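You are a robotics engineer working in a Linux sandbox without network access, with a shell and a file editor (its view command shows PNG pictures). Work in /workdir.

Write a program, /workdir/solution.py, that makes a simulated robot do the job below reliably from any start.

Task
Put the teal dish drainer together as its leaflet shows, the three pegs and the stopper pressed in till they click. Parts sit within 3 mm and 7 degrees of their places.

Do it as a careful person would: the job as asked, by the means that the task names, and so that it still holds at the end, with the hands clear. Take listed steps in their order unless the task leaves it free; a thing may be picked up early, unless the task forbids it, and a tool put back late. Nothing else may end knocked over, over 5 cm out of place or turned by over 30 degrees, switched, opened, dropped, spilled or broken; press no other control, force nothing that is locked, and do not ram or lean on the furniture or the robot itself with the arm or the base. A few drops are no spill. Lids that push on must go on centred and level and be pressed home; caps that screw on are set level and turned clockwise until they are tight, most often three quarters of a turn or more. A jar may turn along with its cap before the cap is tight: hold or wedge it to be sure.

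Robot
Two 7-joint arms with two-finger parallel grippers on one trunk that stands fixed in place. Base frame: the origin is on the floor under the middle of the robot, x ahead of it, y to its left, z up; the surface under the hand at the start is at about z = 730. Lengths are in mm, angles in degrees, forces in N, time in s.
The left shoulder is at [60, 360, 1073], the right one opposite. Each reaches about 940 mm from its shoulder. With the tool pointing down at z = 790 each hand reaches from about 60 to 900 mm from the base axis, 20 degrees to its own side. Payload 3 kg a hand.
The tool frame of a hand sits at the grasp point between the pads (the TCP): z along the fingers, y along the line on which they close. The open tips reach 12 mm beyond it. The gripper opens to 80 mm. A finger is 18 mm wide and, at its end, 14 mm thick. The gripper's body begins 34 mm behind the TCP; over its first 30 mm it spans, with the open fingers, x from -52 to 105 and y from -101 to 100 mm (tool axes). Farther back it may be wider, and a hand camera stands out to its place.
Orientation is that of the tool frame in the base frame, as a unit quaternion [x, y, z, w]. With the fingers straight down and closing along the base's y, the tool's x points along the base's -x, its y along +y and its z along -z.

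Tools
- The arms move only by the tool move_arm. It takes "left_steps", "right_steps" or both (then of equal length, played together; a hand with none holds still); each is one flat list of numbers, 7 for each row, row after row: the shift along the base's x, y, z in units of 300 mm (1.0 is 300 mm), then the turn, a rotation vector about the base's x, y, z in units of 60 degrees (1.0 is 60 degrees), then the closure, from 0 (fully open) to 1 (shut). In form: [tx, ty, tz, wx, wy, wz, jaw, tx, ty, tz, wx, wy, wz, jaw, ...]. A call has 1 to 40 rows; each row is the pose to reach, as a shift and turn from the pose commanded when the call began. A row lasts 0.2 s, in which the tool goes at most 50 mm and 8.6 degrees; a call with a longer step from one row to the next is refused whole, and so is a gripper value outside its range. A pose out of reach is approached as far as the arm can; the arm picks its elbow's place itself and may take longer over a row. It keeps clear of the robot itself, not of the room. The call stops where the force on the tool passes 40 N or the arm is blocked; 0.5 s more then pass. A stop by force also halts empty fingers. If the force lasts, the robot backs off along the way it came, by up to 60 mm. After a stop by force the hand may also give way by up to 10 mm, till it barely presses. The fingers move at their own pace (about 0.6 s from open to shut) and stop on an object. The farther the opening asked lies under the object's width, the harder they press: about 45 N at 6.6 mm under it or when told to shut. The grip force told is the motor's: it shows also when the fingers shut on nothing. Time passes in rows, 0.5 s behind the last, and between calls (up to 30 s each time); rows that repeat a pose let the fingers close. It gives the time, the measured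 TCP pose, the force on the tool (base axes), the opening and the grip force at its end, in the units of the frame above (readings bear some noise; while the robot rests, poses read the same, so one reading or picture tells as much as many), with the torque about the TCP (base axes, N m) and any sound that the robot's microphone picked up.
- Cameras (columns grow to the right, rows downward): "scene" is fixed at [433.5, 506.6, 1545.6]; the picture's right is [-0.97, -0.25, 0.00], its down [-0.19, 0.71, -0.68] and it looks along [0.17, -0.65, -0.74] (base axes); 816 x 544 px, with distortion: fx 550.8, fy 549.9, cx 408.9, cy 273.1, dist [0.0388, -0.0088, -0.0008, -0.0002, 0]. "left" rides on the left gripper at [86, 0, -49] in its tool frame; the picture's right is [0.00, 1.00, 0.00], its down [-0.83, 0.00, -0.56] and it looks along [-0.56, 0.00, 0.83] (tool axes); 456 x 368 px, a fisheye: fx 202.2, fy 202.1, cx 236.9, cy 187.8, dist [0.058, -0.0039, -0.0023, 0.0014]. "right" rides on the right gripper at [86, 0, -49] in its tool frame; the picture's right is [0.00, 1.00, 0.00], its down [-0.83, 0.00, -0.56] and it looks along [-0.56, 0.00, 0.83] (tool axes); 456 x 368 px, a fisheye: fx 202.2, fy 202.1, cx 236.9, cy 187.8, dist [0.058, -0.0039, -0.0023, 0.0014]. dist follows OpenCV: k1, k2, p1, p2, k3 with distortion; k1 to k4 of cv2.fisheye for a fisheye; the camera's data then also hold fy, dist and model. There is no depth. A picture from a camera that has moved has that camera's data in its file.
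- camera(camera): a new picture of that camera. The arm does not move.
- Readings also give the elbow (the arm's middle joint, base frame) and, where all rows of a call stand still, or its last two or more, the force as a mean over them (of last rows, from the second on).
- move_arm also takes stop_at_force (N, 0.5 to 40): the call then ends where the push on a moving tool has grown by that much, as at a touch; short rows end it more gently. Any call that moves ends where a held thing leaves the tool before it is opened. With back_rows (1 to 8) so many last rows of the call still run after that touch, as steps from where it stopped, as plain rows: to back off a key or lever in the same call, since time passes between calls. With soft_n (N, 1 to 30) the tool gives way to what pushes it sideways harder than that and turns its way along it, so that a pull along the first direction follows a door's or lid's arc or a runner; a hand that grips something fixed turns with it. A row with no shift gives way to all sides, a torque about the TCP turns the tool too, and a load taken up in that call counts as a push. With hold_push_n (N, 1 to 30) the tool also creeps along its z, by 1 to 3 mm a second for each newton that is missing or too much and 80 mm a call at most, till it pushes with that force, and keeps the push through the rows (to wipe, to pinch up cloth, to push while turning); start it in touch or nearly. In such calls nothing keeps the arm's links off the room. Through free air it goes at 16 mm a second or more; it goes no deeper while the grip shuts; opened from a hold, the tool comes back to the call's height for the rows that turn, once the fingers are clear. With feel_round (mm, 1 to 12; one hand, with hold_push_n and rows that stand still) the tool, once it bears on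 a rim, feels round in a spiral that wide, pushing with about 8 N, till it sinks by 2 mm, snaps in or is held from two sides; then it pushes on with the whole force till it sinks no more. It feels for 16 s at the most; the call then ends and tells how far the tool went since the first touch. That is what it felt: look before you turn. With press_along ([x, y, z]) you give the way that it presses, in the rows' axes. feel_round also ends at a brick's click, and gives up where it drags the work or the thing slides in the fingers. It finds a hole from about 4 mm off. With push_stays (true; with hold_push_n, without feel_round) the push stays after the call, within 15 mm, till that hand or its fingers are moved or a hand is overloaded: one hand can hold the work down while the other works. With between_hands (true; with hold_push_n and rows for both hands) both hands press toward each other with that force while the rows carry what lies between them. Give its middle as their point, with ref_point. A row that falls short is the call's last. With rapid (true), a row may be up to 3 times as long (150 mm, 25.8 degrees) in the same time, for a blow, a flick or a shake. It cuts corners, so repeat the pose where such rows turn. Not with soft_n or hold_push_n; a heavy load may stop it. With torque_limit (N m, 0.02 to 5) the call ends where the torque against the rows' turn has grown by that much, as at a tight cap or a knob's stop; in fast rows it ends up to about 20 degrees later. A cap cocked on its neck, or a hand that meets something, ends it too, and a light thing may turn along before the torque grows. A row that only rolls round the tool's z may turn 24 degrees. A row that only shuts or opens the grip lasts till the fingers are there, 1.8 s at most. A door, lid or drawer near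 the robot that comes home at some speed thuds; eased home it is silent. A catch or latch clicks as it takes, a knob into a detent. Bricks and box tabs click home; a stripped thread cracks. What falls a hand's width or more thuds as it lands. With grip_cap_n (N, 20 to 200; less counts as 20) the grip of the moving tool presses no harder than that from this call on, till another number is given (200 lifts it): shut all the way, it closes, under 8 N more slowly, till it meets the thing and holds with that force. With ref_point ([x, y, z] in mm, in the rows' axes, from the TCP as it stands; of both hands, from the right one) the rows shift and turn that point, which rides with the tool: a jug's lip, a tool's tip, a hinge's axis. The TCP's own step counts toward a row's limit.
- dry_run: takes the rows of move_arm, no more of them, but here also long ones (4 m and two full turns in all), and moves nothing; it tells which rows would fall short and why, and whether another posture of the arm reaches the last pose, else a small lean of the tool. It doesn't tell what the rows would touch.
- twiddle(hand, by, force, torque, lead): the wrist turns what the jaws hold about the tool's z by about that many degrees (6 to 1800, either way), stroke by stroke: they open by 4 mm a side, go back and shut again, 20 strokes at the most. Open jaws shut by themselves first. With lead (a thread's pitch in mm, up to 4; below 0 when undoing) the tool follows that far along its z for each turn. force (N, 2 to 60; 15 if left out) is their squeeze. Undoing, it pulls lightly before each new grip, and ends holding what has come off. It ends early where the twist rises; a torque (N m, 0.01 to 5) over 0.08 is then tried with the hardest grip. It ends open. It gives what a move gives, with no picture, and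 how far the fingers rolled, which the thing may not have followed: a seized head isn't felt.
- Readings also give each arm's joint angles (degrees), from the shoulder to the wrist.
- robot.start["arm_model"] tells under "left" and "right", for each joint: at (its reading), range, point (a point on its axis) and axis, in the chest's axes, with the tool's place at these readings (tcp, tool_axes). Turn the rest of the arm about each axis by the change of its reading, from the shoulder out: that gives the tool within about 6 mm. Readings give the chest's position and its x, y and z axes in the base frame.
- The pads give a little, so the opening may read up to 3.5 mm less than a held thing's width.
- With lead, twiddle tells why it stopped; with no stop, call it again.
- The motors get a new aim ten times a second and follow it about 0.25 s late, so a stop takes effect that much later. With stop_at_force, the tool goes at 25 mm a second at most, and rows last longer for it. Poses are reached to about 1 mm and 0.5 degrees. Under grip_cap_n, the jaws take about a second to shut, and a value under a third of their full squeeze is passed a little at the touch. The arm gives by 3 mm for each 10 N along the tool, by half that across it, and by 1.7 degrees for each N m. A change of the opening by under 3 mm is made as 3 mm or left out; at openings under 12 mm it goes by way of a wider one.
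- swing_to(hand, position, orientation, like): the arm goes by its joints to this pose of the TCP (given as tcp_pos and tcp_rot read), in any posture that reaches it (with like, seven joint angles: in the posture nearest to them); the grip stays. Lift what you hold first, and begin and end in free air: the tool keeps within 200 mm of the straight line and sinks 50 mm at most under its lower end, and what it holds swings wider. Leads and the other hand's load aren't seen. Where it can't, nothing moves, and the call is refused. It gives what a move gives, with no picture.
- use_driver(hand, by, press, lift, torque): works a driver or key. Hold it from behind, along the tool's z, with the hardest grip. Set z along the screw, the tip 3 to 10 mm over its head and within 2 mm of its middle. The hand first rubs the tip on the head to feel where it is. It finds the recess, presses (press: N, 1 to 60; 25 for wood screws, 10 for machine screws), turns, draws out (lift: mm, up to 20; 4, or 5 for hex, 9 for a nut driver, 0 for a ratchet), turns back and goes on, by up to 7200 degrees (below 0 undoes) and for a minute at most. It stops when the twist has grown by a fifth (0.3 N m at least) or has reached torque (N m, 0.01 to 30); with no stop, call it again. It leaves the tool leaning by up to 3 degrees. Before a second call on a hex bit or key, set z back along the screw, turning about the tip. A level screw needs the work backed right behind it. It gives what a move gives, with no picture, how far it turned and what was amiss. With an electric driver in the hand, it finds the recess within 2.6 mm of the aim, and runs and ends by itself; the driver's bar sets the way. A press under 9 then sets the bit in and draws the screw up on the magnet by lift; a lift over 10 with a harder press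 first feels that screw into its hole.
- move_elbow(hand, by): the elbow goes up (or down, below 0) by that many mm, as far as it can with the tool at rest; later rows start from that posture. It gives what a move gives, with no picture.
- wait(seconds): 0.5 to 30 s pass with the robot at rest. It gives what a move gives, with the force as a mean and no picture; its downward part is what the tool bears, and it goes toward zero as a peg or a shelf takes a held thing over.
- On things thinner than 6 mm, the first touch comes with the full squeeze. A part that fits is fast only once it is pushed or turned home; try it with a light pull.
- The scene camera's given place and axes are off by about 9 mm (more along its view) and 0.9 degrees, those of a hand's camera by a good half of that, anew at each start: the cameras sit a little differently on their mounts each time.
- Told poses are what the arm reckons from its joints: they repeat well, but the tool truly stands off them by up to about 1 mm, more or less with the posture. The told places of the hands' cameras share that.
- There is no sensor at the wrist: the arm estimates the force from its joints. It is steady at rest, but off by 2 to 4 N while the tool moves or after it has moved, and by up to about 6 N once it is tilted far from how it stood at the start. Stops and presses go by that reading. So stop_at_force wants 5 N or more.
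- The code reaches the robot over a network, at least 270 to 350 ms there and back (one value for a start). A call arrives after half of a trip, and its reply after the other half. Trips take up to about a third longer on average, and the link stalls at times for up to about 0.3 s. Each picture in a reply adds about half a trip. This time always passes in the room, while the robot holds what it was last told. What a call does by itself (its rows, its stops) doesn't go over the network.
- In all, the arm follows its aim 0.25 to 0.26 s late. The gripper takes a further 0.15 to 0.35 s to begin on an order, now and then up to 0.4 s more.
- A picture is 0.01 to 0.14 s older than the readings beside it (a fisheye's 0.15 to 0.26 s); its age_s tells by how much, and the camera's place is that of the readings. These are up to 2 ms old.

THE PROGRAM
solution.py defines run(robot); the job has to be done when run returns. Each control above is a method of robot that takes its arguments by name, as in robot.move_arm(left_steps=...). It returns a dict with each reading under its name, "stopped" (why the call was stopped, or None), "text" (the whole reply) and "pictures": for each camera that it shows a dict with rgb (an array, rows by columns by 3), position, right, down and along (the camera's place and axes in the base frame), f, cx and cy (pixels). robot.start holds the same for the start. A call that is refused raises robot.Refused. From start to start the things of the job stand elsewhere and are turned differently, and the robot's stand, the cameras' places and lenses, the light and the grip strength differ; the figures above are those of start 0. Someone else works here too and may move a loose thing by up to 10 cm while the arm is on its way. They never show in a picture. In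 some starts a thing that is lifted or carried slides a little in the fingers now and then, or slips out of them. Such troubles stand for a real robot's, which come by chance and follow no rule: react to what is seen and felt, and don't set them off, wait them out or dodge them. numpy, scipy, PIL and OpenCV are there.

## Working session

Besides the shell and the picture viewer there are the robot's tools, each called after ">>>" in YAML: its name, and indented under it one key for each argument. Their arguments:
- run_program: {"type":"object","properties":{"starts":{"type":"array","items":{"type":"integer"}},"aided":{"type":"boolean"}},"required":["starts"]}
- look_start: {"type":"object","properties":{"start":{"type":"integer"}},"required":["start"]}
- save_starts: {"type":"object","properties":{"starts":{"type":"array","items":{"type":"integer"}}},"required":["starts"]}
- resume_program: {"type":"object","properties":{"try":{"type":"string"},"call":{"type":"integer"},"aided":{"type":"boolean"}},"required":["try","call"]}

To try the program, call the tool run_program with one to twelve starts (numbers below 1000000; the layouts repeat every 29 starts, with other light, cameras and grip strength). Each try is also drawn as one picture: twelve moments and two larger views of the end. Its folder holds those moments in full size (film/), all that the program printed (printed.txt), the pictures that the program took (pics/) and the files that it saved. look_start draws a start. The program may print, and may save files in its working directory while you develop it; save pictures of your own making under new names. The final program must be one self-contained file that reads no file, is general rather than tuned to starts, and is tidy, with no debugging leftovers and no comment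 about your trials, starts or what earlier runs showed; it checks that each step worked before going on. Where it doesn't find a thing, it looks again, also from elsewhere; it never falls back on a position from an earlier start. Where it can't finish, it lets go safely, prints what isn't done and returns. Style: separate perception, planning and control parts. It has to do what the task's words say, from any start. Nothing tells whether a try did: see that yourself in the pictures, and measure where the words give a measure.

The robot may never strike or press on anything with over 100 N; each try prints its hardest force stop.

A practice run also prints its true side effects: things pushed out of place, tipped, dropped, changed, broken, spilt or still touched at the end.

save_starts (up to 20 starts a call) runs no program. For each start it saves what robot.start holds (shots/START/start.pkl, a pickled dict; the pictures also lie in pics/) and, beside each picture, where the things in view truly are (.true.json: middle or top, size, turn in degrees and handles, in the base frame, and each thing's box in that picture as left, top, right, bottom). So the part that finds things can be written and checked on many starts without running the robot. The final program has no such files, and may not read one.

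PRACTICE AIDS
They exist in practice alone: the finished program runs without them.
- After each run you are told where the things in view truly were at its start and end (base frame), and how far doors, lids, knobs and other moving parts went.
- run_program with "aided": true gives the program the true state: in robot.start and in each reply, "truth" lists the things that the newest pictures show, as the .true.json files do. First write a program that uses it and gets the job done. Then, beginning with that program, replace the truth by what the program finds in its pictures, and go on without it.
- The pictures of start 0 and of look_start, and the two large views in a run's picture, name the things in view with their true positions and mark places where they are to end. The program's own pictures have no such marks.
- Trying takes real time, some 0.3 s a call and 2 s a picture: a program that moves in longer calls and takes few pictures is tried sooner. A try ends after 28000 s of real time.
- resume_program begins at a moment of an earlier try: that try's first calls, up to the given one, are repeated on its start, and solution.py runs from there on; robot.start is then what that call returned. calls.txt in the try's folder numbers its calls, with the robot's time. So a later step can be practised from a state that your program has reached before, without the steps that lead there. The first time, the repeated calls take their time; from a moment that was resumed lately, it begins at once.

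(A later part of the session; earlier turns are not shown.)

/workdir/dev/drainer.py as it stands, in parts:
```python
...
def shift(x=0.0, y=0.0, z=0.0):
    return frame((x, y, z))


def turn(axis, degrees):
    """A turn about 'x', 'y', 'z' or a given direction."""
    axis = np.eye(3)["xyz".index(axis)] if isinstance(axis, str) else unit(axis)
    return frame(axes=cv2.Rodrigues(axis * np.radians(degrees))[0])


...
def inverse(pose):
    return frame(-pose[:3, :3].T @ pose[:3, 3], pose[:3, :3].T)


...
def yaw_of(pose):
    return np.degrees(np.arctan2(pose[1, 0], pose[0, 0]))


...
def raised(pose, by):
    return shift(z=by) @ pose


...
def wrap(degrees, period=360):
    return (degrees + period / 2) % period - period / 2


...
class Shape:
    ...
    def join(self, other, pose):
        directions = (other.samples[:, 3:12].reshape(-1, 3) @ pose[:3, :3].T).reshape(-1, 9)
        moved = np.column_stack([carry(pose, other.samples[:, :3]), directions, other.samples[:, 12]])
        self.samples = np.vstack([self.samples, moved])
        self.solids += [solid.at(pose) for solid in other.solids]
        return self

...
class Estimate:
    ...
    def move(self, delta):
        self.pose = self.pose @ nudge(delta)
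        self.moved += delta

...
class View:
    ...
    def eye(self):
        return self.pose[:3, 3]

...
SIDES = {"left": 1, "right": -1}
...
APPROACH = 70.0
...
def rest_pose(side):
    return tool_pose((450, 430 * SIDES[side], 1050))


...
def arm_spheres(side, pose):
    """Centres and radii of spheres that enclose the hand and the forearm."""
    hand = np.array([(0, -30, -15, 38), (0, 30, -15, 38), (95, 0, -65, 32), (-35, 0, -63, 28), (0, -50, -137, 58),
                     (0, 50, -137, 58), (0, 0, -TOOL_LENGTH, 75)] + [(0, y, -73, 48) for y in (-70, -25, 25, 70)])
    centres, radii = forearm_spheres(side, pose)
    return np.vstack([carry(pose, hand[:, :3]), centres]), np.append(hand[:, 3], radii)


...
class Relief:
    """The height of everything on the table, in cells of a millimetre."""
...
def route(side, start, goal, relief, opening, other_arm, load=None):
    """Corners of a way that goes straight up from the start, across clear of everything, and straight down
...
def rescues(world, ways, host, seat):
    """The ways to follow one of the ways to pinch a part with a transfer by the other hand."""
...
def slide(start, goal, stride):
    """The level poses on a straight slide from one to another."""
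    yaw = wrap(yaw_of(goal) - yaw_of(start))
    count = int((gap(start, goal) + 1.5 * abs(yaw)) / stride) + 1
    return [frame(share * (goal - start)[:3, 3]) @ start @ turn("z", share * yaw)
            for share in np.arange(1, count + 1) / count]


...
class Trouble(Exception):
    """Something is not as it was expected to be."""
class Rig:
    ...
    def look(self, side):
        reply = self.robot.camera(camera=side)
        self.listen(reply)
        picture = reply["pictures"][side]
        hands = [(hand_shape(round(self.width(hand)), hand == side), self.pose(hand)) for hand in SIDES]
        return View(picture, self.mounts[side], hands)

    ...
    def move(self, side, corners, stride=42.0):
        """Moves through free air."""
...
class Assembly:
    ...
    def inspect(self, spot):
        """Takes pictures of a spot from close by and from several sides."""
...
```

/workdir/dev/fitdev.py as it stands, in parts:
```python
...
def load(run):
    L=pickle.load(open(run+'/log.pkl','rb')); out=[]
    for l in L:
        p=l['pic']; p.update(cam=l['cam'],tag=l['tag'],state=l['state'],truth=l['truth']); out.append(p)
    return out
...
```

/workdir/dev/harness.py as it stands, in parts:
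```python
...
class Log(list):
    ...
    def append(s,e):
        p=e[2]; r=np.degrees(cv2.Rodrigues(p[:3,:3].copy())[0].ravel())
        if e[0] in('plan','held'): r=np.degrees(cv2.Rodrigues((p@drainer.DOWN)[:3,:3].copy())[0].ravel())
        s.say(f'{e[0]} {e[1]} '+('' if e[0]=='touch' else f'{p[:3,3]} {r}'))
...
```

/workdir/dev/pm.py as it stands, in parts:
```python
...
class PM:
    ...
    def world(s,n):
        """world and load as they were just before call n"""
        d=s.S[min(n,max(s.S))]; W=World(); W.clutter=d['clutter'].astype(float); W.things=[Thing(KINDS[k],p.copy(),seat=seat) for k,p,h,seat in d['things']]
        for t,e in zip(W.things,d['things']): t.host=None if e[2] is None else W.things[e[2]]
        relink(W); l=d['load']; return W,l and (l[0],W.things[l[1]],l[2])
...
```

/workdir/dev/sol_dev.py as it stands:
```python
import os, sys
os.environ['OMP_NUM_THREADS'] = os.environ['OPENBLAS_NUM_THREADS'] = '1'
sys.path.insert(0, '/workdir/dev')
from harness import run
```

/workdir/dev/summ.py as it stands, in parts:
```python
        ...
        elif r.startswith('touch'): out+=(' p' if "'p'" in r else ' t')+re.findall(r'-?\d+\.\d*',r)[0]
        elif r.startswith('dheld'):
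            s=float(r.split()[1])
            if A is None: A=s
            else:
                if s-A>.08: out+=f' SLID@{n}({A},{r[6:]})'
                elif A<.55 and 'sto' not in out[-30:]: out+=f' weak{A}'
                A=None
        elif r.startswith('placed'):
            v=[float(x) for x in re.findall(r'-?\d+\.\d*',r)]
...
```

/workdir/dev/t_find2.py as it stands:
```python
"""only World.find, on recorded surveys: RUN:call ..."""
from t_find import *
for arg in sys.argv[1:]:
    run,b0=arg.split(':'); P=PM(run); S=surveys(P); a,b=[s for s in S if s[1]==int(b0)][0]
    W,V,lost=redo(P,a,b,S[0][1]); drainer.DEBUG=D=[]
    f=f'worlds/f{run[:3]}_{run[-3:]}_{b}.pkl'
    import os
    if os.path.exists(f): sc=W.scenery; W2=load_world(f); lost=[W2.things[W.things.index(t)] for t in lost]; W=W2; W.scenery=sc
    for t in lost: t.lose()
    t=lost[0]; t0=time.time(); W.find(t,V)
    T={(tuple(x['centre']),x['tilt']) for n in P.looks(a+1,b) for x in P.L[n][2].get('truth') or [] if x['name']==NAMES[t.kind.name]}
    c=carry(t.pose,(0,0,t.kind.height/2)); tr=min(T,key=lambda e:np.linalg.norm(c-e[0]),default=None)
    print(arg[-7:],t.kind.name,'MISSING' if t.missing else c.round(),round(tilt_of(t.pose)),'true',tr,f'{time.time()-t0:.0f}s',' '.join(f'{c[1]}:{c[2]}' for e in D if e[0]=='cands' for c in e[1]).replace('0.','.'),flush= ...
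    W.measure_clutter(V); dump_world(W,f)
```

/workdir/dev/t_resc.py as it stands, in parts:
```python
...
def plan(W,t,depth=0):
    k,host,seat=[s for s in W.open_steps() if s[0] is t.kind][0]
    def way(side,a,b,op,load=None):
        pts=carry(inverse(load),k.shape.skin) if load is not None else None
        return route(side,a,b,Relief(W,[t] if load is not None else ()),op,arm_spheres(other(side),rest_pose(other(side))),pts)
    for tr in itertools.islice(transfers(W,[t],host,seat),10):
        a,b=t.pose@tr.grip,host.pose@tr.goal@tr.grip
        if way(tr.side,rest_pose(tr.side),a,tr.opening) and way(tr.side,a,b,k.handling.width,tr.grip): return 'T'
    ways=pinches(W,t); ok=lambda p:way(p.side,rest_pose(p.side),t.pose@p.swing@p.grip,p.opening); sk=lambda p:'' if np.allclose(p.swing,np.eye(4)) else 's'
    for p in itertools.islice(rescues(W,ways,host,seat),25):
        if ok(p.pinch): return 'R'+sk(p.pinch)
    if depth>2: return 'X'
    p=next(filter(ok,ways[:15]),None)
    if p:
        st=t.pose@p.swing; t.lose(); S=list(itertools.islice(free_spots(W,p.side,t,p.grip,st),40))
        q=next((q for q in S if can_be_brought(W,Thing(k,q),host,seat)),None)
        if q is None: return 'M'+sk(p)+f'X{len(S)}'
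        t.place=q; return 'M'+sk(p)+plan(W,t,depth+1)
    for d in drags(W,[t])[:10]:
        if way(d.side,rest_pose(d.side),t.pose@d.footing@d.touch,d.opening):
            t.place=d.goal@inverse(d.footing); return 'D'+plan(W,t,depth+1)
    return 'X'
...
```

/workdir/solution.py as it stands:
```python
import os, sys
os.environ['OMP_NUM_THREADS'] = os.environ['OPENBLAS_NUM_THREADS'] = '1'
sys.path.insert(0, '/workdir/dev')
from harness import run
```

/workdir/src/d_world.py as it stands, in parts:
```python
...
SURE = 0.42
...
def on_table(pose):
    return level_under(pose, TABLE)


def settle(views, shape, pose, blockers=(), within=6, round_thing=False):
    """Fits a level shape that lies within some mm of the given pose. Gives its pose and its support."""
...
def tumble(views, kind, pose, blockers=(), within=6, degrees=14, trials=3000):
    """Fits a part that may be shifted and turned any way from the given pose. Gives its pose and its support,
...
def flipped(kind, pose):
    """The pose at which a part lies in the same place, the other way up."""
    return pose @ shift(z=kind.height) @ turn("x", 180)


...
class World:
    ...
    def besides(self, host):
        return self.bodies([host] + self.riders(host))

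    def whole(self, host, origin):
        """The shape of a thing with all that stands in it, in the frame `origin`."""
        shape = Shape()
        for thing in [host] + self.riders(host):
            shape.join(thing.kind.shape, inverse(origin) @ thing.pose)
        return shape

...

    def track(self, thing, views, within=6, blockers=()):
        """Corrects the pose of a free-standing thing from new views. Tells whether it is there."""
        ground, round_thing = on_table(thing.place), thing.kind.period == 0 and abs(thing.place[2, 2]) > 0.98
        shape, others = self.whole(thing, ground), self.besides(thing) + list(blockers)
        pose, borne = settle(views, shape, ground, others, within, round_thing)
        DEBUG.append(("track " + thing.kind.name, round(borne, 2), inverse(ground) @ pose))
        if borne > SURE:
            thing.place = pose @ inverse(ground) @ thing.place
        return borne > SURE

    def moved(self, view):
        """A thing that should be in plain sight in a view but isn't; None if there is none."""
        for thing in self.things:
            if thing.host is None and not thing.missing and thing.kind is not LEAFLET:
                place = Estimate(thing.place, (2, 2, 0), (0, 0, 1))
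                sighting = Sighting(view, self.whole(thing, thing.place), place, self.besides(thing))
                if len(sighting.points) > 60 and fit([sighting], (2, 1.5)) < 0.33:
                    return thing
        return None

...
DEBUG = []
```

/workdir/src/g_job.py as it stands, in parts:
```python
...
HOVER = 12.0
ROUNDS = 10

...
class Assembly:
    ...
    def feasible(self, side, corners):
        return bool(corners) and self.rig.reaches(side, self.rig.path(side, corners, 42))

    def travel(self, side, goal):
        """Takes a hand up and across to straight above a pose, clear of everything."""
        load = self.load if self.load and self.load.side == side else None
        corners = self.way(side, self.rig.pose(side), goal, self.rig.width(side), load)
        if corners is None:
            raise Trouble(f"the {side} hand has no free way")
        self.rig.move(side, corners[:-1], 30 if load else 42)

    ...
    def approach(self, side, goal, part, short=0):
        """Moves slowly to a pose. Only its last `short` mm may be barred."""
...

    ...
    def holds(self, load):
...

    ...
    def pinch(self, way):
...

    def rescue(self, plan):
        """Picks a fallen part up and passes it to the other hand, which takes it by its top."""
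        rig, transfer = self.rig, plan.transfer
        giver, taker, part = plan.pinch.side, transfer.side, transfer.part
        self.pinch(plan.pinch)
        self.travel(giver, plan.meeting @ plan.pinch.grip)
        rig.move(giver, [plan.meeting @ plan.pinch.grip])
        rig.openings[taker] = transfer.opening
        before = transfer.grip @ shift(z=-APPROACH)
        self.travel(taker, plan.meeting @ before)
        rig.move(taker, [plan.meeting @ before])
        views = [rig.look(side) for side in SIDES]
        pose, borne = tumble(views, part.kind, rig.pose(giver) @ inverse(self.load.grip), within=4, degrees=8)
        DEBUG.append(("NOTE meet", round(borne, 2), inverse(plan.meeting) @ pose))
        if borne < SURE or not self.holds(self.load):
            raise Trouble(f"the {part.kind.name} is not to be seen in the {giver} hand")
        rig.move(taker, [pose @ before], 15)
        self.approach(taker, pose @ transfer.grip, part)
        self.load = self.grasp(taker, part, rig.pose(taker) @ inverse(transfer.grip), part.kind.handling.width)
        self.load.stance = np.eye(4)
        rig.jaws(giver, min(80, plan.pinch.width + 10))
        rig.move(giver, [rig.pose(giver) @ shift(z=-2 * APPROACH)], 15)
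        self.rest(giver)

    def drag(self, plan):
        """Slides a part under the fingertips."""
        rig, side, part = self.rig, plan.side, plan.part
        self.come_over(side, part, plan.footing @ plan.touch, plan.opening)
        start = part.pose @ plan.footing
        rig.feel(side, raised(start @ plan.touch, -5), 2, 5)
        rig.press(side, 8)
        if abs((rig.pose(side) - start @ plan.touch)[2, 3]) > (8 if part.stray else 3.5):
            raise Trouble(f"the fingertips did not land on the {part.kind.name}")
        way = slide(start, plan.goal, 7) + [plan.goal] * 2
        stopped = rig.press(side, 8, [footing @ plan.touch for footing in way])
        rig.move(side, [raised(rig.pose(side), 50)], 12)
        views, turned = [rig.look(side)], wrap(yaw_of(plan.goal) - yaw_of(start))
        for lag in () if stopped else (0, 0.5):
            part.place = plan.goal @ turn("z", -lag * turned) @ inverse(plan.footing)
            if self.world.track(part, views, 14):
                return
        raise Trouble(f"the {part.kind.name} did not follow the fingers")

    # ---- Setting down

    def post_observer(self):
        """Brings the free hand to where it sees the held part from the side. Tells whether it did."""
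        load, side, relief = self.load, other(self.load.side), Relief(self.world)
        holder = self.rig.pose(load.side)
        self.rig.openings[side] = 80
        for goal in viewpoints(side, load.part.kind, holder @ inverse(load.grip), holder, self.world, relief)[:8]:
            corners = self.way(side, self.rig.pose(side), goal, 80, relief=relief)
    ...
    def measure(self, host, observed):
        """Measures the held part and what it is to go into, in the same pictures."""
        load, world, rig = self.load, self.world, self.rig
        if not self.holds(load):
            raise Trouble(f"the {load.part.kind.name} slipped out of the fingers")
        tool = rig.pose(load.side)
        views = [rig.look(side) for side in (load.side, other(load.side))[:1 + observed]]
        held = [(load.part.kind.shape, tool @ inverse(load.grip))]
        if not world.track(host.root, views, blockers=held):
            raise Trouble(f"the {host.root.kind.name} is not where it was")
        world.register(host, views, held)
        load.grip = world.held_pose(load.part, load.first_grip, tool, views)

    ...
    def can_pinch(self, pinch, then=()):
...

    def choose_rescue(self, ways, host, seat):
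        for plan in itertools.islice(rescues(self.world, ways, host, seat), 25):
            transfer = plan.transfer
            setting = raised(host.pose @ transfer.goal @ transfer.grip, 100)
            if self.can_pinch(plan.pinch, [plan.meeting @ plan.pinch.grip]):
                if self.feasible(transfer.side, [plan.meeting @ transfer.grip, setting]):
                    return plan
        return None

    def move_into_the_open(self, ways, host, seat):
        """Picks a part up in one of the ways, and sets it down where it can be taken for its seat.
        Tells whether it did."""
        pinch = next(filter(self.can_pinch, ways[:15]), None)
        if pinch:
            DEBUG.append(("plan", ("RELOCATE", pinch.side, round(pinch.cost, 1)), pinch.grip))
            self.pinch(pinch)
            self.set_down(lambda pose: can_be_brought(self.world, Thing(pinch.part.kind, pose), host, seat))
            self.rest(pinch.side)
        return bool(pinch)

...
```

View /workdir/v/pm.png

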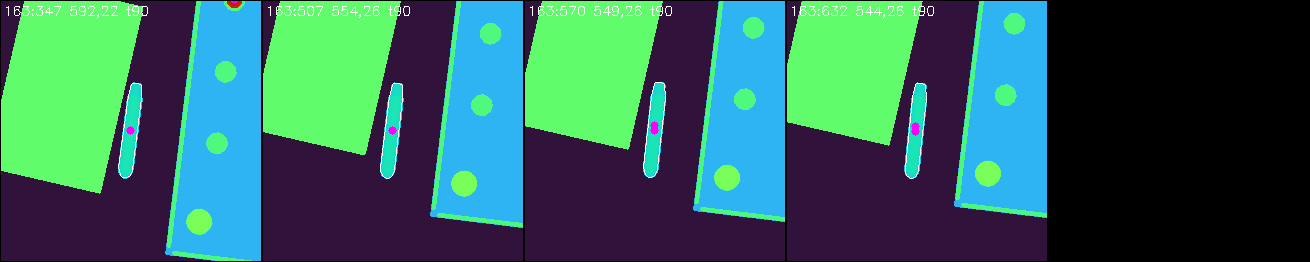

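```bash
cd /workdir && python3 - <<'EOF'
def sub(f,a,b,n=1):
    s=open(f).read(); assert s.count(a)>=1,(f,a); open(f,'w').write(s.replace(a,b,n))
def between(f,a,b,new):
    s=open(f).read(); i=s.index(a); j=s.index(b,i); open(f,'w').write(s[:i]+new+s[j:])
F='src/d_world.py'
between(F,'    def track(','    def moved(','''    def track(self, thing, views, blockers=(), within=6, moves=(np.eye(4),)):
        """Corrects the pose of a free-standing thing, which may have made one of some level moves, from new views.
        Tells whether it is there."""
        ground, round_thing = on_table(thing.place), thing.kind.period == 0 and abs(thing.place[2, 2]) > 0.98
        shape, others = self.whole(thing, ground), self.besides(thing) + list(blockers)
        found = [settle(views, shape, move @ ground, others, within, round_thing) for move in moves]
        pose, borne = max(found, key=lambda pair: pair[1])
        DEBUG.append(("track " + thing.kind.name, round(borne, 2), inverse(moves[-1] @ ground) @ pose))
        if borne > SURE:
            thing.place = pose @ inverse(ground) @ thing.place
        return borne > SURE

''')
F='src/g_job.py'
between(F,'''        views, turned = [rig.look(side)], wrap(''','''    # ---- Setting down''','''        lag = turn("z", wrap(yaw_of(start) - yaw_of(plan.goal)) / 2)
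        moves = [footing @ inverse(start) for footing in [start, plan.goal @ lag] + slide(start, plan.goal, 20)]
        if stopped or not self.world.track(part, [rig.look(side)], within=14, moves=moves):
            raise Trouble(f"the {part.kind.name} did not follow the fingers")

''')
between(F,'''        before = transfer.grip @ shift(z=-APPROACH)''','''        self.approach(taker, pose @ transfer.grip, part)''','''        far, near = (transfer.grip @ shift(z=-back) for back in (2 * APPROACH, APPROACH))
        self.travel(taker, plan.meeting @ far)
        rig.move(taker, [plan.meeting @ far, plan.meeting @ near], 30)
        views, expected = [rig.look(side) for side in SIDES], rig.pose(giver) @ inverse(self.load.grip)
        (pose, borne), (_, otherwise) = (tumble(views, part.kind, guess, within=4, degrees=8)
                                         for guess in (expected, flipped(part.kind, expected)))
        DEBUG.append(("NOTE meet", (round(borne, 2), round(otherwise, 2)), inverse(plan.meeting) @ pose))
        if borne < max(SURE, otherwise - 0.05) or not self.holds(self.load):
            raise Trouble(f"the {part.kind.name} does not lie in the {giver} hand as it should")
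        rig.move(taker, [pose @ near], 15)
''')
between(F,'    def choose_rescue','    def move_into','''    def choose_rescue(self, ways, host, seat):
        """The first of the rescues that both arms can carry out from where they are."""
        relief = Relief(self.world)
        for plan in itertools.islice(rescues(self.world, ways, host, seat), 40):
            transfer, giving, taking = plan.transfer, plan.meeting @ plan.pinch.grip, plan.meeting @ plan.transfer.grip
            coming = route(transfer.side, self.rig.pose(transfer.side), taking @ shift(z=-2 * APPROACH), relief,
                           transfer.opening, arm_spheres(plan.pinch.side, giving))
            setting = raised(host.pose @ transfer.goal @ transfer.grip, 100)
            if coming and self.can_pinch(plan.pinch, [giving]):
                if self.feasible(transfer.side, coming + [taking, setting]):
                    return plan
        return None

''')
sub(F,'ROUNDS = 10','ROUNDS = 12')
sub(F,'world.track(host.root, views, blockers=held)','world.track(host.root, views, held)')
sub('dev/t_resc.py',"""        if ok(p.pinch): return 'R'+sk(p.pinch)""","""        tr=p.transfer
        if ok(p.pinch) and route(tr.side,rest_pose(tr.side),p.meeting@tr.grip@shift(z=-2*APPROACH),Relief(W),tr.opening,arm_spheres(p.pinch.side,p.meeting@p.pinch.grip)): return 'R'+sk(p.pinch)""")
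sub('dev/t_resc.py',"rescues(W,ways,host,seat),25","rescues(W,ways,host,seat),40")
sub('dev/t_held.py',"blockers=held","held")
EOF
python3 build.py; export OMP_NUM_THREADS=1; cat dev/t_fall.py; (./py dev/t_find2.py 024_start150:{349,473} > /tmp/a.txt 2>&1 & ./py dev/t_resc.py worlds/f02*.pkl > /tmp/b.txt 2>&1; wait); cat /tmp/a.txt /tmp/b.txt
```

```text
"""random fallen poses: how often is there a plan?  t_fall.py seed count [kinds]"""
from t_resc import *
import collections
def advance(W,kind,n,rng):
    """builds in everything before the n-th part of this kind; gives that part and its seat"""
    for k,host,seat in W.open_steps():
        free=[p for p in W.all(k) if p.seat is None]; p=free[rng.integers(len(free))]
        if k is kind and (n:=n-1)<0: return p,host.pose@seat
        p.host,p.place,p.seat=host,seat,seat
def fall(W,p,seat,rng):
    k=p.kind; start=p.pose[:3,3].copy(); p.lose(); R=Relief(W)
    for _ in range(500):
        tip={'stopper':[90,90,180,0,60],'rail':[0,90],'brush pot':[90,90,0],'cutlery cup':[90,90,0]}.get(k.name,[90]); tip=rng.choice(tip)
        at=start+(seat[:3,3]-start)*rng.choice([0,1,rng.random(),rng.random()])+rng.normal(0,45,3)
        pose=level(at[0],at[1],0,rng.uniform(0,360))@resting(k.shape.at(turn('z',90*rng.integers(4)*(k is CUP))),tip)
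        pts=carry(pose,k.shape.skin); h=R.grown[1][tuple(R.cells(pts).T)]; z=(h-pts[:,2]).max(); pose=raised(pose,z); pts=carry(pose,k.shape.skin)
        sup=pts[pts[:,2]-h<1.5]; c=pts.mean(0)
        if z>TABLE+30 or len(sup)<1: continue
        if z>TABLE+8 and (len(sup)<4 or cv2.pointPolygonTest(cv2.convexHull(sup[:,:2].astype(np.float32)),tuple(c[:2]),True)<3): continue
        if TABLE+1<z<=TABLE+8 and np.ptp(h)>5 and h.min()<TABLE+1: continue
        p.place=pose; return True
def case(seed,kind):
    rng=np.random.default_rng(seed); W=load_world(f'worlds/{rng.integers(29)}.pkl')
    p,seat=advance(W,kind,rng.integers(len(W.all(kind))),rng); fall(W,p,seat,rng); return W,p
ALL=[STOPPER,RAIL,DIVIDER,PEG,POT,CUP,PARTITION]
if __name__=='__main__':
    for kind in [k for k in ALL if len(sys.argv)<4 or k.name[:3] in sys.argv[3:]]:
        C=collections.Counter(); bad=[]; t0=time.time()
        for seed in range(int(sys.argv[1]),int(sys.argv[1])+int(sys.argv[2])):
            W,p=case(seed,kind); tl=tilt_of(p.pose); t1=time.time(); how=plan(W,p); C[how]+=1; print(seed,how,round(time.time()-t1),end='; ',file=sys.stderr,flush=True)
            if 'X' in how: bad.append(f'{seed}:{how}/{tl:.0f}')
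        print(kind.name,dict(C),*bad,f'{time.time()-t0:.0f}s',flush=True)
150:349 stopper MISSING 0 true ((354.0, -209.0, 739.0), 180) 63s 25:.05 166:.45 166:.44 164:.39 167:.38 166:.38 166:.45 167:.42 166:.38 166:.38 7:.16 12:.19
150:473 stopper MISSING 0 true ((354.0, -209.0, 739.0), 180) 59s 22:.05 166:.46 166:.46 165:.42 166:.41 164:.38 166:.46 166:.42 166:.42 167:.4 10:.16 7:.26
117_138 rail 1 T 1s
120_226 divider 90 R 1s
120_530 partition 79 R 1s
121_103 stopper 61 T 1s
121_150 stopper 59 T 0s
121_239 stopper 61 T 0s
125_143 stopper 3 T 0s
125_379 divider 99 R 1s
132_437 peg 99 R 3s
132_475 peg 99 R 3s
134_242 divider 92 DR 10s
134_461 brush pot 90 R 2s
138_330 peg 90 MR 8s
138_371 peg 90 MR 11s
150_349 stopper 20 X 2s
150_390 stopper 164 R 2s
150_473 stopper 113 X 1s
161_593 partition 90 R 1s
163_836 peg 90 R 3s
169_510 peg 0 T 0s
169_551 peg 0 T 0s
169_601 peg 0 T 0s
```

```bash
cd /workdir && cat > build.py <<'EOF'
import glob,sys,re
txt=''.join(open(f).read() for f in sorted(glob.glob('/workdir/src/*.py')))
open('/workdir/dev/drainer.py','w').write(txt.rstrip()+'\n')
clean=re.sub(r'\n\n\nDEBUG = \[\]\n','\n',txt); clean=re.sub(r'(?m)^ *DEBUG\.append.*\n','',clean).rstrip()+'\n'
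assert 'DEBUG' not in clean; compile(clean,'solution','exec'); open('/workdir/dev/clean.py','w').write(clean)
if 'final' in sys.argv: open('/workdir/solution.py','w').write(clean)
EOF
python3 build.py; python3 - <<'EOF'
import re
s=open('/workdir/dev/summ.py').read()
i=s.index("        elif r.startswith('dheld')"); j=s.index("        elif r.startswith('placed')")
s=s[:i]+"""        elif r.startswith('dheld'):
            A=(A or [])+[r]
            if len(A)==3:
                v=[float(x.split()[1])-d for x,d in zip(A,(0,.05,.25))]; k=v.index(max(v))
                if k: out+=f' SLID{k}@{n}({v[0]},'+re.sub(' +',' ',A[k][6:A[k].index(']')+1])+')'
                elif v[0]<.55 and 'sto' not in out[-30:]: out+=f' weak{v[0]}'
                A=None
"""+s[j:]
open('/workdir/dev/summ.py','w').write(s)
EOF
cp dev/drops.txt dev/drops_024.txt; echo '{}' > dev/drops.txt; cp dev/sol_dev.py solution.py
```

```text
(no output)
```

>>> run_program:
  starts: [179,183,192,198,176,181,184,195,199]
  aided: true

```text
start 179: the program ran to its end; ended at 1177 s after 487 calls; force stops 0; side effects: none; picture: runs/025_start179/film.png
truly, at the start (base frame, mm): drainer base middle [639.0, 15.0, 740.0], turned -90.0 degrees; bamboo rail middle [804.0, 92.0, 739.0], turned 73.0 degrees; bamboo rail middle [815.0, 346.0, 739.0], turned -96.0 degrees; plate divider middle [548.0, 320.0, 778.0], turned -112.0 degrees; plate divider middle [585.0, 305.0, 778.0], turned -112.0 degrees; plate divider middle [622.0, 289.0, 778.0], turned -112.0 degrees; plate divider middle [659.0, 274.0, 778.0], turned -112.0 degrees; plate divider middle [696.0, 259.0, 778.0], turned -112.0 degrees; cutlery cup middle [488.0, -258.0, 772.0], turned 129.0 degrees; cup partition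 middle [798.0, -283.0, 786.0], turned -58.0 degrees; brush pot middle [683.0, -270.0, 760.0], turned -81.0 degrees; glass peg middle [798.0, -60.0, 783.0], turned -94.0 degrees; glass peg middle [795.0, -105.0, 783.0], turned -94.0 degrees; glass peg middle [792.0, -150.0, 783.0], turned -94.0 degrees; drain stopper middle [452.0, 48.0, 739.0], turned -22.0 degrees; divider block middle [622.0, 289.0, 741.0], turned -112.0 degrees
truly, at the end (base frame, mm): drainer base middle [639.0, 14.0, 740.0], turned -90.0 degrees; bamboo rail middle [631.0, 66.0, 746.0], turned 90.0 degrees; bamboo rail middle [711.0, 67.0, 746.0], turned -90.0 degrees; plate divider middle [671.0, 123.0, 781.0], turned -180.0 degrees; plate divider middle [671.0, 95.0, 781.0], turned -180.0 degrees; plate divider middle [670.0, 67.0, 781.0], turned -180.0 degrees; plate divider middle [671.0, 11.0, 781.0], turned -180.0 degrees; plate divider middle [670.0, 39.0, 781.0], turned 180.0 degrees; cutlery cup middle [698.0, -85.0, 779.0], turned 90.0 degrees; cup partition middle [698.0, -85.0, 791.0], turned -90.0 degrees; brush pot middle [622.0, -85.0, 767.0], turned -81.0 degrees; glass peg middle [573.0, -17.0, 785.0], turned -90.0 degrees; glass peg middle [573.0, 55.0, 785.0], turned -90.0 degrees; glass peg middle [573.0, 127.0, 785.0], turned -90.0 degrees; drain stopper middle [565.0, -97.0, 746.0], turned -21.0 degrees; valve cover middle [570.0, -455.0, 749.0], turned -90.0 degrees
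487 1177s The drainer is together.

start 183: the program ran to its end; ended at 1098 s after 469 calls; force stops 0; side effects: none; picture: runs/025_start183/film.png
truly, at the start (base frame, mm): drainer base middle [595.0, 40.0, 740.0], turned -100.0 degrees; bamboo rail middle [777.0, 63.0, 739.0], turned -103.0 degrees; bamboo rail middle [845.0, 120.0, 739.0], turned -96.0 degrees; plate divider middle [655.0, 304.0, 778.0], turned -92.0 degrees; plate divider middle [695.0, 303.0, 778.0], turned -92.0 degrees; plate divider middle [735.0, 301.0, 778.0], turned -92.0 degrees; plate divider middle [775.0, 299.0, 778.0], turned -92.0 degrees; plate divider middle [815.0, 298.0, 778.0], turned -92.0 degrees; cutlery cup middle [575.0, -201.0, 772.0], turned -100.0 degrees; cup partition middle [740.0, -276.0, 786.0], turned -79.0 degrees; brush pot middle [736.0, -185.0, 760.0], turned 158.0 degrees; glass peg middle [820.0, -75.0, 783.0], turned -78.0 degrees; glass peg middle [830.0, -119.0, 783.0], turned -78.0 degrees; glass peg middle [840.0, -163.0, 783.0], turned -78.0 degrees; drain stopper middle [485.0, -227.0, 739.0], turned -114.0 degrees; slotted block middle [740.0, -276.0, 743.0], turned -79.0 degrees
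truly, at the end (base frame, mm): drainer base middle [595.0, 40.0, 740.0], turned -100.0 degrees; bamboo rail middle [676.0, 79.0, 746.0], turned -100.0 degrees; bamboo rail middle [597.0, 93.0, 746.0], turned -100.0 degrees; plate divider middle [627.0, 30.0, 781.0], turned -10.0 degrees; plate divider middle [631.0, 58.0, 781.0], turned -10.0 degrees; plate divider middle [636.0, 86.0, 781.0], turned -10.0 degrees; plate divider middle [642.0, 113.0, 781.0], turned -10.0 degrees; plate divider middle [647.0, 141.0, 781.0], turned -10.0 degrees; cutlery cup middle [636.0, -69.0, 779.0], turned -100.0 degrees; cup partition middle [636.0, -69.0, 791.0], turned -100.0 degrees; brush pot middle [561.0, -55.0, 767.0], turned 163.0 degrees; glass peg middle [525.0, 20.0, 785.0], turned -70.0 degrees; glass peg middle [537.0, 91.0, 785.0], turned -71.0 degrees; glass peg middle [550.0, 162.0, 785.0], turned -70.0 degrees; drain stopper middle [503.0, -57.0, 746.0], turned -138.0 degrees; valve cover middle [570.0, -455.0, 749.0], turned -90.0 degrees
469 1098s The drainer is together.

start 192: the program ran to its end; ended at 1171 s after 494 calls; force stops 0; side effects: none; picture: runs/025_start192/film.png
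truly, at the start (base frame, mm): drainer base middle [556.0, -128.0, 740.0], turned 173.0 degrees; bamboo rail middle [793.0, 58.0, 739.0], turned 94.0 degrees; bamboo rail middle [846.0, -68.0, 739.0], turned -88.0 degrees; plate divider middle [510.0, 112.0, 778.0], turned -103.0 degrees; plate divider middle [549.0, 103.0, 778.0], turned -103.0 degrees; plate divider middle [588.0, 94.0, 778.0], turned -103.0 degrees; plate divider middle [627.0, 85.0, 778.0], turned -103.0 degrees; plate divider middle [666.0, 76.0, 778.0], turned -103.0 degrees; cutlery cup middle [457.0, -338.0, 772.0], turned -169.0 degrees; cup partition middle [751.0, -372.0, 786.0], turned -81.0 degrees; brush pot middle [618.0, -328.0, 760.0], turned 176.0 degrees; glass peg middle [782.0, -205.0, 783.0], turned -60.0 degrees; glass peg middle [805.0, -244.0, 783.0], turned -60.0 degrees; glass peg middle [827.0, -283.0, 783.0], turned -60.0 degrees; drain stopper middle [678.0, -374.0, 739.0], turned -24.0 degrees; valve cover middle [570.0, -555.0, 749.0], turned -90.0 degrees
truly, at the end (base frame, mm): drainer base middle [557.0, -128.0, 740.0], turned 173.0 degrees; bamboo rail middle [599.0, -205.0, 746.0], turned 173.0 degrees; bamboo rail middle [609.0, -126.0, 746.0], turned 173.0 degrees; plate divider middle [659.0, -172.0, 781.0], turned -97.0 degrees; plate divider middle [631.0, -168.0, 781.0], turned -97.0 degrees; plate divider middle [603.0, -165.0, 781.0], turned -97.0 degrees; plate divider middle [576.0, -162.0, 781.0], turned -97.0 degrees; plate divider middle [548.0, -159.0, 781.0], turned -97.0 degrees; cutlery cup middle [450.0, -172.0, 779.0], turned 173.0 degrees; cup partition middle [450.0, -172.0, 791.0], turned -7.0 degrees; brush pot middle [459.0,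 -97.0, 767.0], turned 169.0 degrees; glass peg middle [605.0, -67.0, 785.0], turned -67.0 degrees; glass peg middle [676.0, -76.0, 785.0], turned -68.0 degrees; glass peg middle [533.0, -58.0, 785.0], turned -67.0 degrees; drain stopper middle [455.0, -40.0, 746.0], turned 28.0 degrees; valve cover middle [570.0, -555.0, 749.0], turned -90.0 degrees
494 1171s The drainer is together.

start 198: the program ran to its end; ended at 1176 s after 482 calls; force stops 0; side effects: none; picture: runs/025_start198/film.png
truly, at the start (base frame, mm): drainer base middle [594.0, -38.0, 740.0], turned -104.0 degrees; bamboo rail middle [766.0, 117.0, 739.0], turned -94.0 degrees; bamboo rail middle [824.0, 83.0, 739.0], turned -88.0 degrees; plate divider middle [495.0, 294.0, 778.0], turned -82.0 degrees; plate divider middle [535.0, 300.0, 778.0], turned -82.0 degrees; plate divider middle [574.0, 306.0, 778.0], turned -82.0 degrees; plate divider middle [614.0, 312.0, 778.0], turned -82.0 degrees; plate divider middle [654.0, 318.0, 778.0], turned -82.0 degrees; cutlery cup middle [808.0, -364.0, 772.0], turned -17.0 degrees; cup partition middle [798.0, -273.0, 786.0], turned -96.0 degrees; brush pot middle [681.0, -327.0, 760.0], turned 84.0 degrees; glass peg middle [804.0, -103.0, 783.0], turned -104.0 degrees; glass peg middle [793.0, -146.0, 783.0], turned -104.0 degrees; glass peg middle [782.0, -190.0, 783.0], turned -104.0 degrees; drain stopper middle [518.0, -273.0, 739.0], turned 98.0 degrees; tap body middle [615.0, -740.0, 793.0], turned -90.0 degrees
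truly, at the end (base frame, mm): drainer base middle [594.0, -38.0, 740.0], turned -105.0 degrees; bamboo rail middle [677.0, -6.0, 746.0], turned -105.0 degrees; bamboo rail middle [600.0, 14.0, 746.0], turned -105.0 degrees; plate divider middle [624.0, -50.0, 781.0], turned -14.0 degrees; plate divider middle [631.0, -23.0, 781.0], turned -14.0 degrees; plate divider middle [639.0, 5.0, 781.0], turned -15.0 degrees; plate divider middle [645.0, 32.0, 781.0], turned -14.0 degrees; plate divider middle [653.0, 59.0, 781.0], turned -14.0 degrees; cutlery cup middle [626.0, -150.0, 779.0], turned -104.0 degrees; cup partition middle [625.0, -151.0, 791.0], turned -104.0 degrees; brush pot middle [552.0, -131.0, 767.0], turned 55.0 degrees; glass peg middle [523.0, -52.0, 785.0], turned -104.0 degrees; glass peg middle [541.0, 18.0, 785.0], turned -105.0 degrees; glass peg middle [559.0, 87.0, 785.0], turned -104.0 degrees; drain stopper middle [495.0, -127.0, 746.0], turned 98.0 degrees; valve cover middle [570.0, -455.0, 749.0], turned -90.0 degrees
482 1176s The drainer is together.

start 176: the program ran to its end; ended at 1180 s after 491 calls; force stops 0; side effects: none; picture: runs/025_start176/film.png
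truly, at the start (base frame, mm): drainer base middle [584.0, -108.0, 740.0], turned -22.0 degrees; bamboo rail middle [793.0, 28.0, 739.0], turned -89.0 degrees; bamboo rail middle [832.0, 9.0, 739.0], turned -89.0 degrees; plate divider middle [624.0, 294.0, 778.0], turned -118.0 degrees; plate divider middle [659.0, 275.0, 778.0], turned -118.0 degrees; plate divider middle [695.0, 257.0, 778.0], turned -118.0 degrees; plate divider middle [730.0, 238.0, 778.0], turned -118.0 degrees; plate divider middle [765.0, 219.0, 778.0], turned -118.0 degrees; cutlery cup middle [847.0, -333.0, 772.0], turned 137.0 degrees; cup partition middle [738.0, -365.0, 786.0], turned -98.0 degrees; brush pot middle [569.0, -327.0, 760.0], turned 170.0 degrees; glass peg middle [816.0, -134.0, 783.0], turned -89.0 degrees; glass peg middle [817.0, -179.0, 783.0], turned -89.0 degrees; glass peg middle [818.0, -224.0, 783.0], turned -89.0 degrees; drain stopper middle [583.0, -409.0, 739.0], turned 24.0 degrees; divider block middle [695.0, 257.0, 741.0], turned -118.0 degrees
truly, at the end (base frame, mm): drainer base middle [584.0, -108.0, 740.0], turned -22.0 degrees; bamboo rail middle [562.0, -22.0, 746.0], turned -22.0 degrees; bamboo rail middle [533.0, -96.0, 746.0], turned -22.0 degrees; plate divider middle [496.0, -38.0, 781.0], turned -112.0 degrees; plate divider middle [521.0, -48.0, 781.0], turned -111.0 degrees; plate divider middle [548.0, -59.0, 781.0], turned -112.0 degrees; plate divider middle [573.0, -69.0, 781.0], turned -111.0 degrees; plate divider middle [600.0, -79.0, 781.0], turned -111.0 degrees; cutlery cup middle [700.0, -90.0, 779.0], turned 158.0 degrees; cup partition middle [699.0, -90.0, 791.0], turned -22.0 degrees; brush pot middle [670.0, -161.0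, 767.0], turned 162.0 degrees; glass peg middle [590.0, -181.0, 785.0], turned -82.0 degrees; glass peg middle [523.0, -155.0, 785.0], turned -82.0 degrees; glass peg middle [456.0, -128.0, 785.0], turned -81.0 degrees; drain stopper middle [661.0, -218.0, 746.0], turned 140.0 degrees; valve cover middle [570.0, -505.0, 749.0], turned -90.0 degrees
491 1180s The drainer is together.

start 181: the program ran to its end; ended at 1189 s after 531 calls; force stops 0; side effects: none; picture: runs/025_start181/film.png
truly, at the start (base frame, mm): drainer base middle [524.0, -134.0, 740.0], turned 2.0 degrees; bamboo rail middle [796.0, -32.0, 739.0], turned -94.0 degrees; bamboo rail middle [723.0, 262.0, 739.0], turned 37.0 degrees; plate divider middle [450.0, 152.0, 778.0], turned -66.0 degrees; plate divider middle [486.0, 168.0, 778.0], turned -66.0 degrees; plate divider middle [523.0, 185.0, 778.0], turned -66.0 degrees; plate divider middle [559.0, 201.0, 778.0], turned -66.0 degrees; plate divider middle [596.0, 218.0, 778.0], turned -66.0 degrees; cutlery cup middle [895.0, -342.0, 772.0], turned 9.0 degrees; cup partition middle [642.0, -301.0, 786.0], turned -115.0 degrees; brush pot middle [731.0, -26.0, 760.0], turned 53.0 degrees; glass peg middle [775.0, -170.0, 783.0], turned -100.0 degrees; glass peg middle [768.0, -214.0, 783.0], turned -100.0 degrees; glass peg middle [760.0, -259.0, 783.0], turned -100.0 degrees; drain stopper middle [754.0, -416.0, 739.0], turned 178.0 degrees; divider block middle [523.0, 185.0, 741.0], turned -66.0 degrees
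truly, at the end (base frame, mm): drainer base middle [525.0, -134.0, 740.0], turned 2.0 degrees; bamboo rail middle [473.0, -143.0, 746.0], turned -178.0 degrees; bamboo rail middle [471.0, -63.0, 746.0], turned 2.0 degrees; plate divider middle [444.0, -104.0, 781.0], turned -88.0 degrees; plate divider middle [417.0, -106.0, 781.0], turned -88.0 degrees; plate divider middle [472.0, -103.0, 781.0], turned -88.0 degrees; plate divider middle [500.0, -102.0, 781.0], turned -88.0 degrees; plate divider middle [528.0, -101.0, 781.0], turned -88.0 degrees; cutlery cup middle [623.0, -73.0, 779.0], turned 2.0 degrees; cup partition middle [623.0, -73.0, 791.0], turned -178.0 degrees; brush pot middle [626.0, -148.0, 767.0], turned 55.0 degrees; glass peg middle [559.0, -199.0, 785.0], turned -102.0 degrees; glass peg middle [487.0, -201.0, 785.0], turned -103.0 degrees; glass peg middle [415.0, -204.0, 785.0], turned -104.0 degrees; drain stopper middle [639.0, -204.0, 746.0], turned -179.0 degrees; valve cover middle [570.0, -555.0, 749.0], turned -90.0 degrees
531 1189s The drainer is together.

start 184: the program ran to its end; ended at 1179 s after 485 calls; force stops 0; side effects: none; picture: runs/025_start184/film.png
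truly, at the start (base frame, mm): drainer base middle [592.0, -16.0, 740.0], turned -162.0 degrees; bamboo rail middle [878.0, 244.0, 739.0], turned 48.0 degrees; bamboo rail middle [825.0, 27.0, 739.0], turned -70.0 degrees; plate divider middle [593.0, 216.0, 778.0], turned -69.0 degrees; plate divider middle [630.0, 231.0, 778.0], turned -69.0 degrees; plate divider middle [668.0, 245.0, 778.0], turned -69.0 degrees; plate divider middle [705.0, 259.0, 778.0], turned -69.0 degrees; plate divider middle [742.0, 274.0, 778.0], turned -69.0 degrees; cutlery cup middle [488.0, -328.0, 772.0], turned 58.0 degrees; cup partition middle [786.0, -327.0, 786.0], turned -95.0 degrees; brush pot middle [679.0, -245.0, 760.0], turned 157.0 degrees; glass peg middle [816.0, -142.0, 783.0], turned -88.0 degrees; glass peg middle [818.0, -187.0, 783.0], turned -88.0 degrees; glass peg middle [819.0, -232.0, 783.0], turned -88.0 degrees; drain stopper middle [688.0, -310.0, 739.0], turned 142.0 degrees; tube seal middle [495.0, 745.0, 747.0], turned -90.0 degrees
truly, at the end (base frame, mm): drainer base middle [592.0, -16.0, 740.0], turned -162.0 degrees; bamboo rail middle [639.0, 7.0, 746.0], turned 18.0 degrees; bamboo rail middle [664.0, -68.0, 746.0], turned 18.0 degrees; plate divider middle [625.0, -40.0, 781.0], turned -71.0 degrees; plate divider middle [598.0, -49.0, 781.0], turned -72.0 degrees; plate divider middle [652.0, -30.0, 781.0], turned -71.0 degrees; plate divider middle [678.0, -21.0, 781.0], turned -72.0 degrees; plate divider middle [705.0, -12.0, 781.0], turned -72.0 degrees; cutlery cup middle [515.0, -103.0, 779.0], turned 18.0 degrees; cup partition middle [515.0, -103.0, 791.0], turned -161.0 degrees; brush pot middle [491.0, -31.0, 767.0], turned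 161.0 degrees; glass peg middle [541.0, 37.0, 785.0], turned -86.0 degrees; glass peg middle [609.0, 59.0, 785.0], turned -86.0 degrees; glass peg middle [678.0, 82.0, 785.0], turned -87.0 degrees; drain stopper middle [463.0, 19.0, 746.0], turned 145.0 degrees; valve cover middle [570.0, -505.0, 749.0], turned -90.0 degrees
485 1179s The drainer is together.

start 195: the program ran to its end; ended at 2045 s after 800 calls; force stops 0; side effects: none; picture: runs/025_start195/film.png
truly, at the start (base frame, mm): drainer base middle [585.0, 13.0, 740.0], turned 1.0 degrees; bamboo rail middle [896.0, 338.0, 739.0], turned -89.0 degrees; bamboo rail middle [847.0, 73.0, 739.0], turned -58.0 degrees; plate divider middle [632.0, 271.0, 778.0], turned -76.0 degrees; plate divider middle [671.0, 281.0, 778.0], turned -76.0 degrees; plate divider middle [709.0, 290.0, 778.0], turned -76.0 degrees; plate divider middle [748.0, 300.0, 778.0], turned -76.0 degrees; plate divider middle [787.0, 309.0, 778.0], turned -76.0 degrees; cutlery cup middle [562.0, -217.0, 772.0], turned -118.0 degrees; cup partition middle [694.0, -220.0, 786.0], turned -53.0 degrees; brush pot middle [885.0, -291.0, 760.0], turned 125.0 degrees; glass peg middle [786.0, -79.0, 783.0], turned -78.0 degrees; glass peg middle [795.0, -123.0, 783.0], turned -78.0 degrees; glass peg middle [805.0, -167.0, 783.0], turned -78.0 degrees; drain stopper middle [702.0, -317.0, 739.0], turned -143.0 degrees; slotted block middle [694.0, -220.0, 743.0], turned -53.0 degrees
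truly, at the end (base frame, mm): drainer base middle [585.0, 13.0, 740.0], turned 1.0 degrees; bamboo rail middle [533.0, 4.0, 746.0], turned 1.0 degrees; bamboo rail middle [531.0, 84.0, 746.0], turned 1.0 degrees; plate divider middle [476.0, 44.0, 781.0], turned -89.0 degrees; plate divider middle [504.0, 44.0, 781.0], turned -89.0 degrees; plate divider middle [533.0, 44.0, 781.0], turned -89.0 degrees; plate divider middle [560.0, 44.0, 781.0], turned -89.0 degrees; plate divider middle [588.0, 45.0, 781.0], turned -89.0 degrees; cutlery cup middle [684.0, 73.0, 779.0], turned -179.0 degrees; cup partition middle [684.0, 73.0, 791.0], turned 1.0 degrees; brush pot middle [686.0, -3.0, 767.0], turned 141.0 degrees; glass peg middle [619.0, -52.0, 785.0], turned -74.0 degrees; glass peg middle [547.0, -54.0, 785.0], turned -74.0 degrees; glass peg middle [475.0, -55.0, 785.0], turned -74.0 degrees; drain stopper middle [699.0, -59.0, 746.0], turned -141.0 degrees; valve cover middle [620.0, -455.0, 749.0], turned -90.0 degrees
503 1233s Looking again, as no partition is to be seen.
548 1360s Looking again, as no partition is to be seen.
592 1483s Looking again, as no partition is to be seen.
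670 1675s Looking again, as no partition is to be seen.
715 1802s Looking again, as no partition is to be seen.
800 2045s The drainer is together.

start 199: the program ran to its end; ended at 1142 s after 488 calls; force stops 0; side effects: none; picture: runs/025_start199/film.png
truly, at the start (base frame, mm): drainer base middle [581.0, 27.0, 740.0], turned 172.0 degrees; bamboo rail middle [780.0, 50.0, 739.0], turned -92.0 degrees; bamboo rail middle [834.0, 132.0, 739.0], turned 97.0 degrees; plate divider middle [574.0, 257.0, 778.0], turned -88.0 degrees; plate divider middle [614.0, 258.0, 778.0], turned -88.0 degrees; plate divider middle [654.0, 260.0, 778.0], turned -88.0 degrees; plate divider middle [693.0, 262.0, 778.0], turned -88.0 degrees; plate divider middle [733.0, 263.0, 778.0], turned -88.0 degrees; cutlery cup middle [495.0, -221.0, 772.0], turned 20.0 degrees; cup partition middle [776.0, -338.0, 786.0], turned -121.0 degrees; brush pot middle [621.0, -263.0, 760.0], turned -141.0 degrees; glass peg middle [705.0, -151.0, 783.0], turned -67.0 degrees; glass peg middle [723.0, -193.0, 783.0], turned -67.0 degrees; glass peg middle [740.0, -234.0, 783.0], turned -67.0 degrees; drain stopper middle [876.0, -275.0, 739.0], turned -91.0 degrees; divider block middle [654.0, 260.0, 741.0], turned -88.0 degrees
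truly, at the end (base frame, mm): drainer base middle [582.0, 27.0, 740.0], turned 172.0 degrees; bamboo rail middle [623.0, -51.0, 746.0], turned -9.0 degrees; bamboo rail middle [634.0, 28.0, 746.0], turned 171.0 degrees; plate divider middle [684.0, -21.0, 781.0], turned -98.0 degrees; plate divider middle [656.0, -16.0, 781.0], turned -98.0 degrees; plate divider middle [628.0, -11.0, 781.0], turned -98.0 degrees; plate divider middle [601.0, -7.0, 781.0], turned -98.0 degrees; plate divider middle [573.0, -3.0, 781.0], turned -98.0 degrees; cutlery cup middle [475.0, -16.0, 779.0], turned -8.0 degrees; cup partition middle [475.0, -15.0, 791.0], turned 172.0 degrees; brush pot middle [486.0, 60.0, 767.0], turned -134.0 degrees; glass peg middle [560.0, 97.0, 785.0], turned -69.0 degrees; glass peg middle [631.0, 87.0, 785.0], turned -68.0 degrees; glass peg middle [703.0, 76.0, 785.0], turned -68.0 degrees; drain stopper middle [482.0, 117.0, 746.0], turned -10.0 degrees; valve cover middle [570.0, -505.0, 749.0], turned -90.0 degrees
488 1141s The drainer is together.
```

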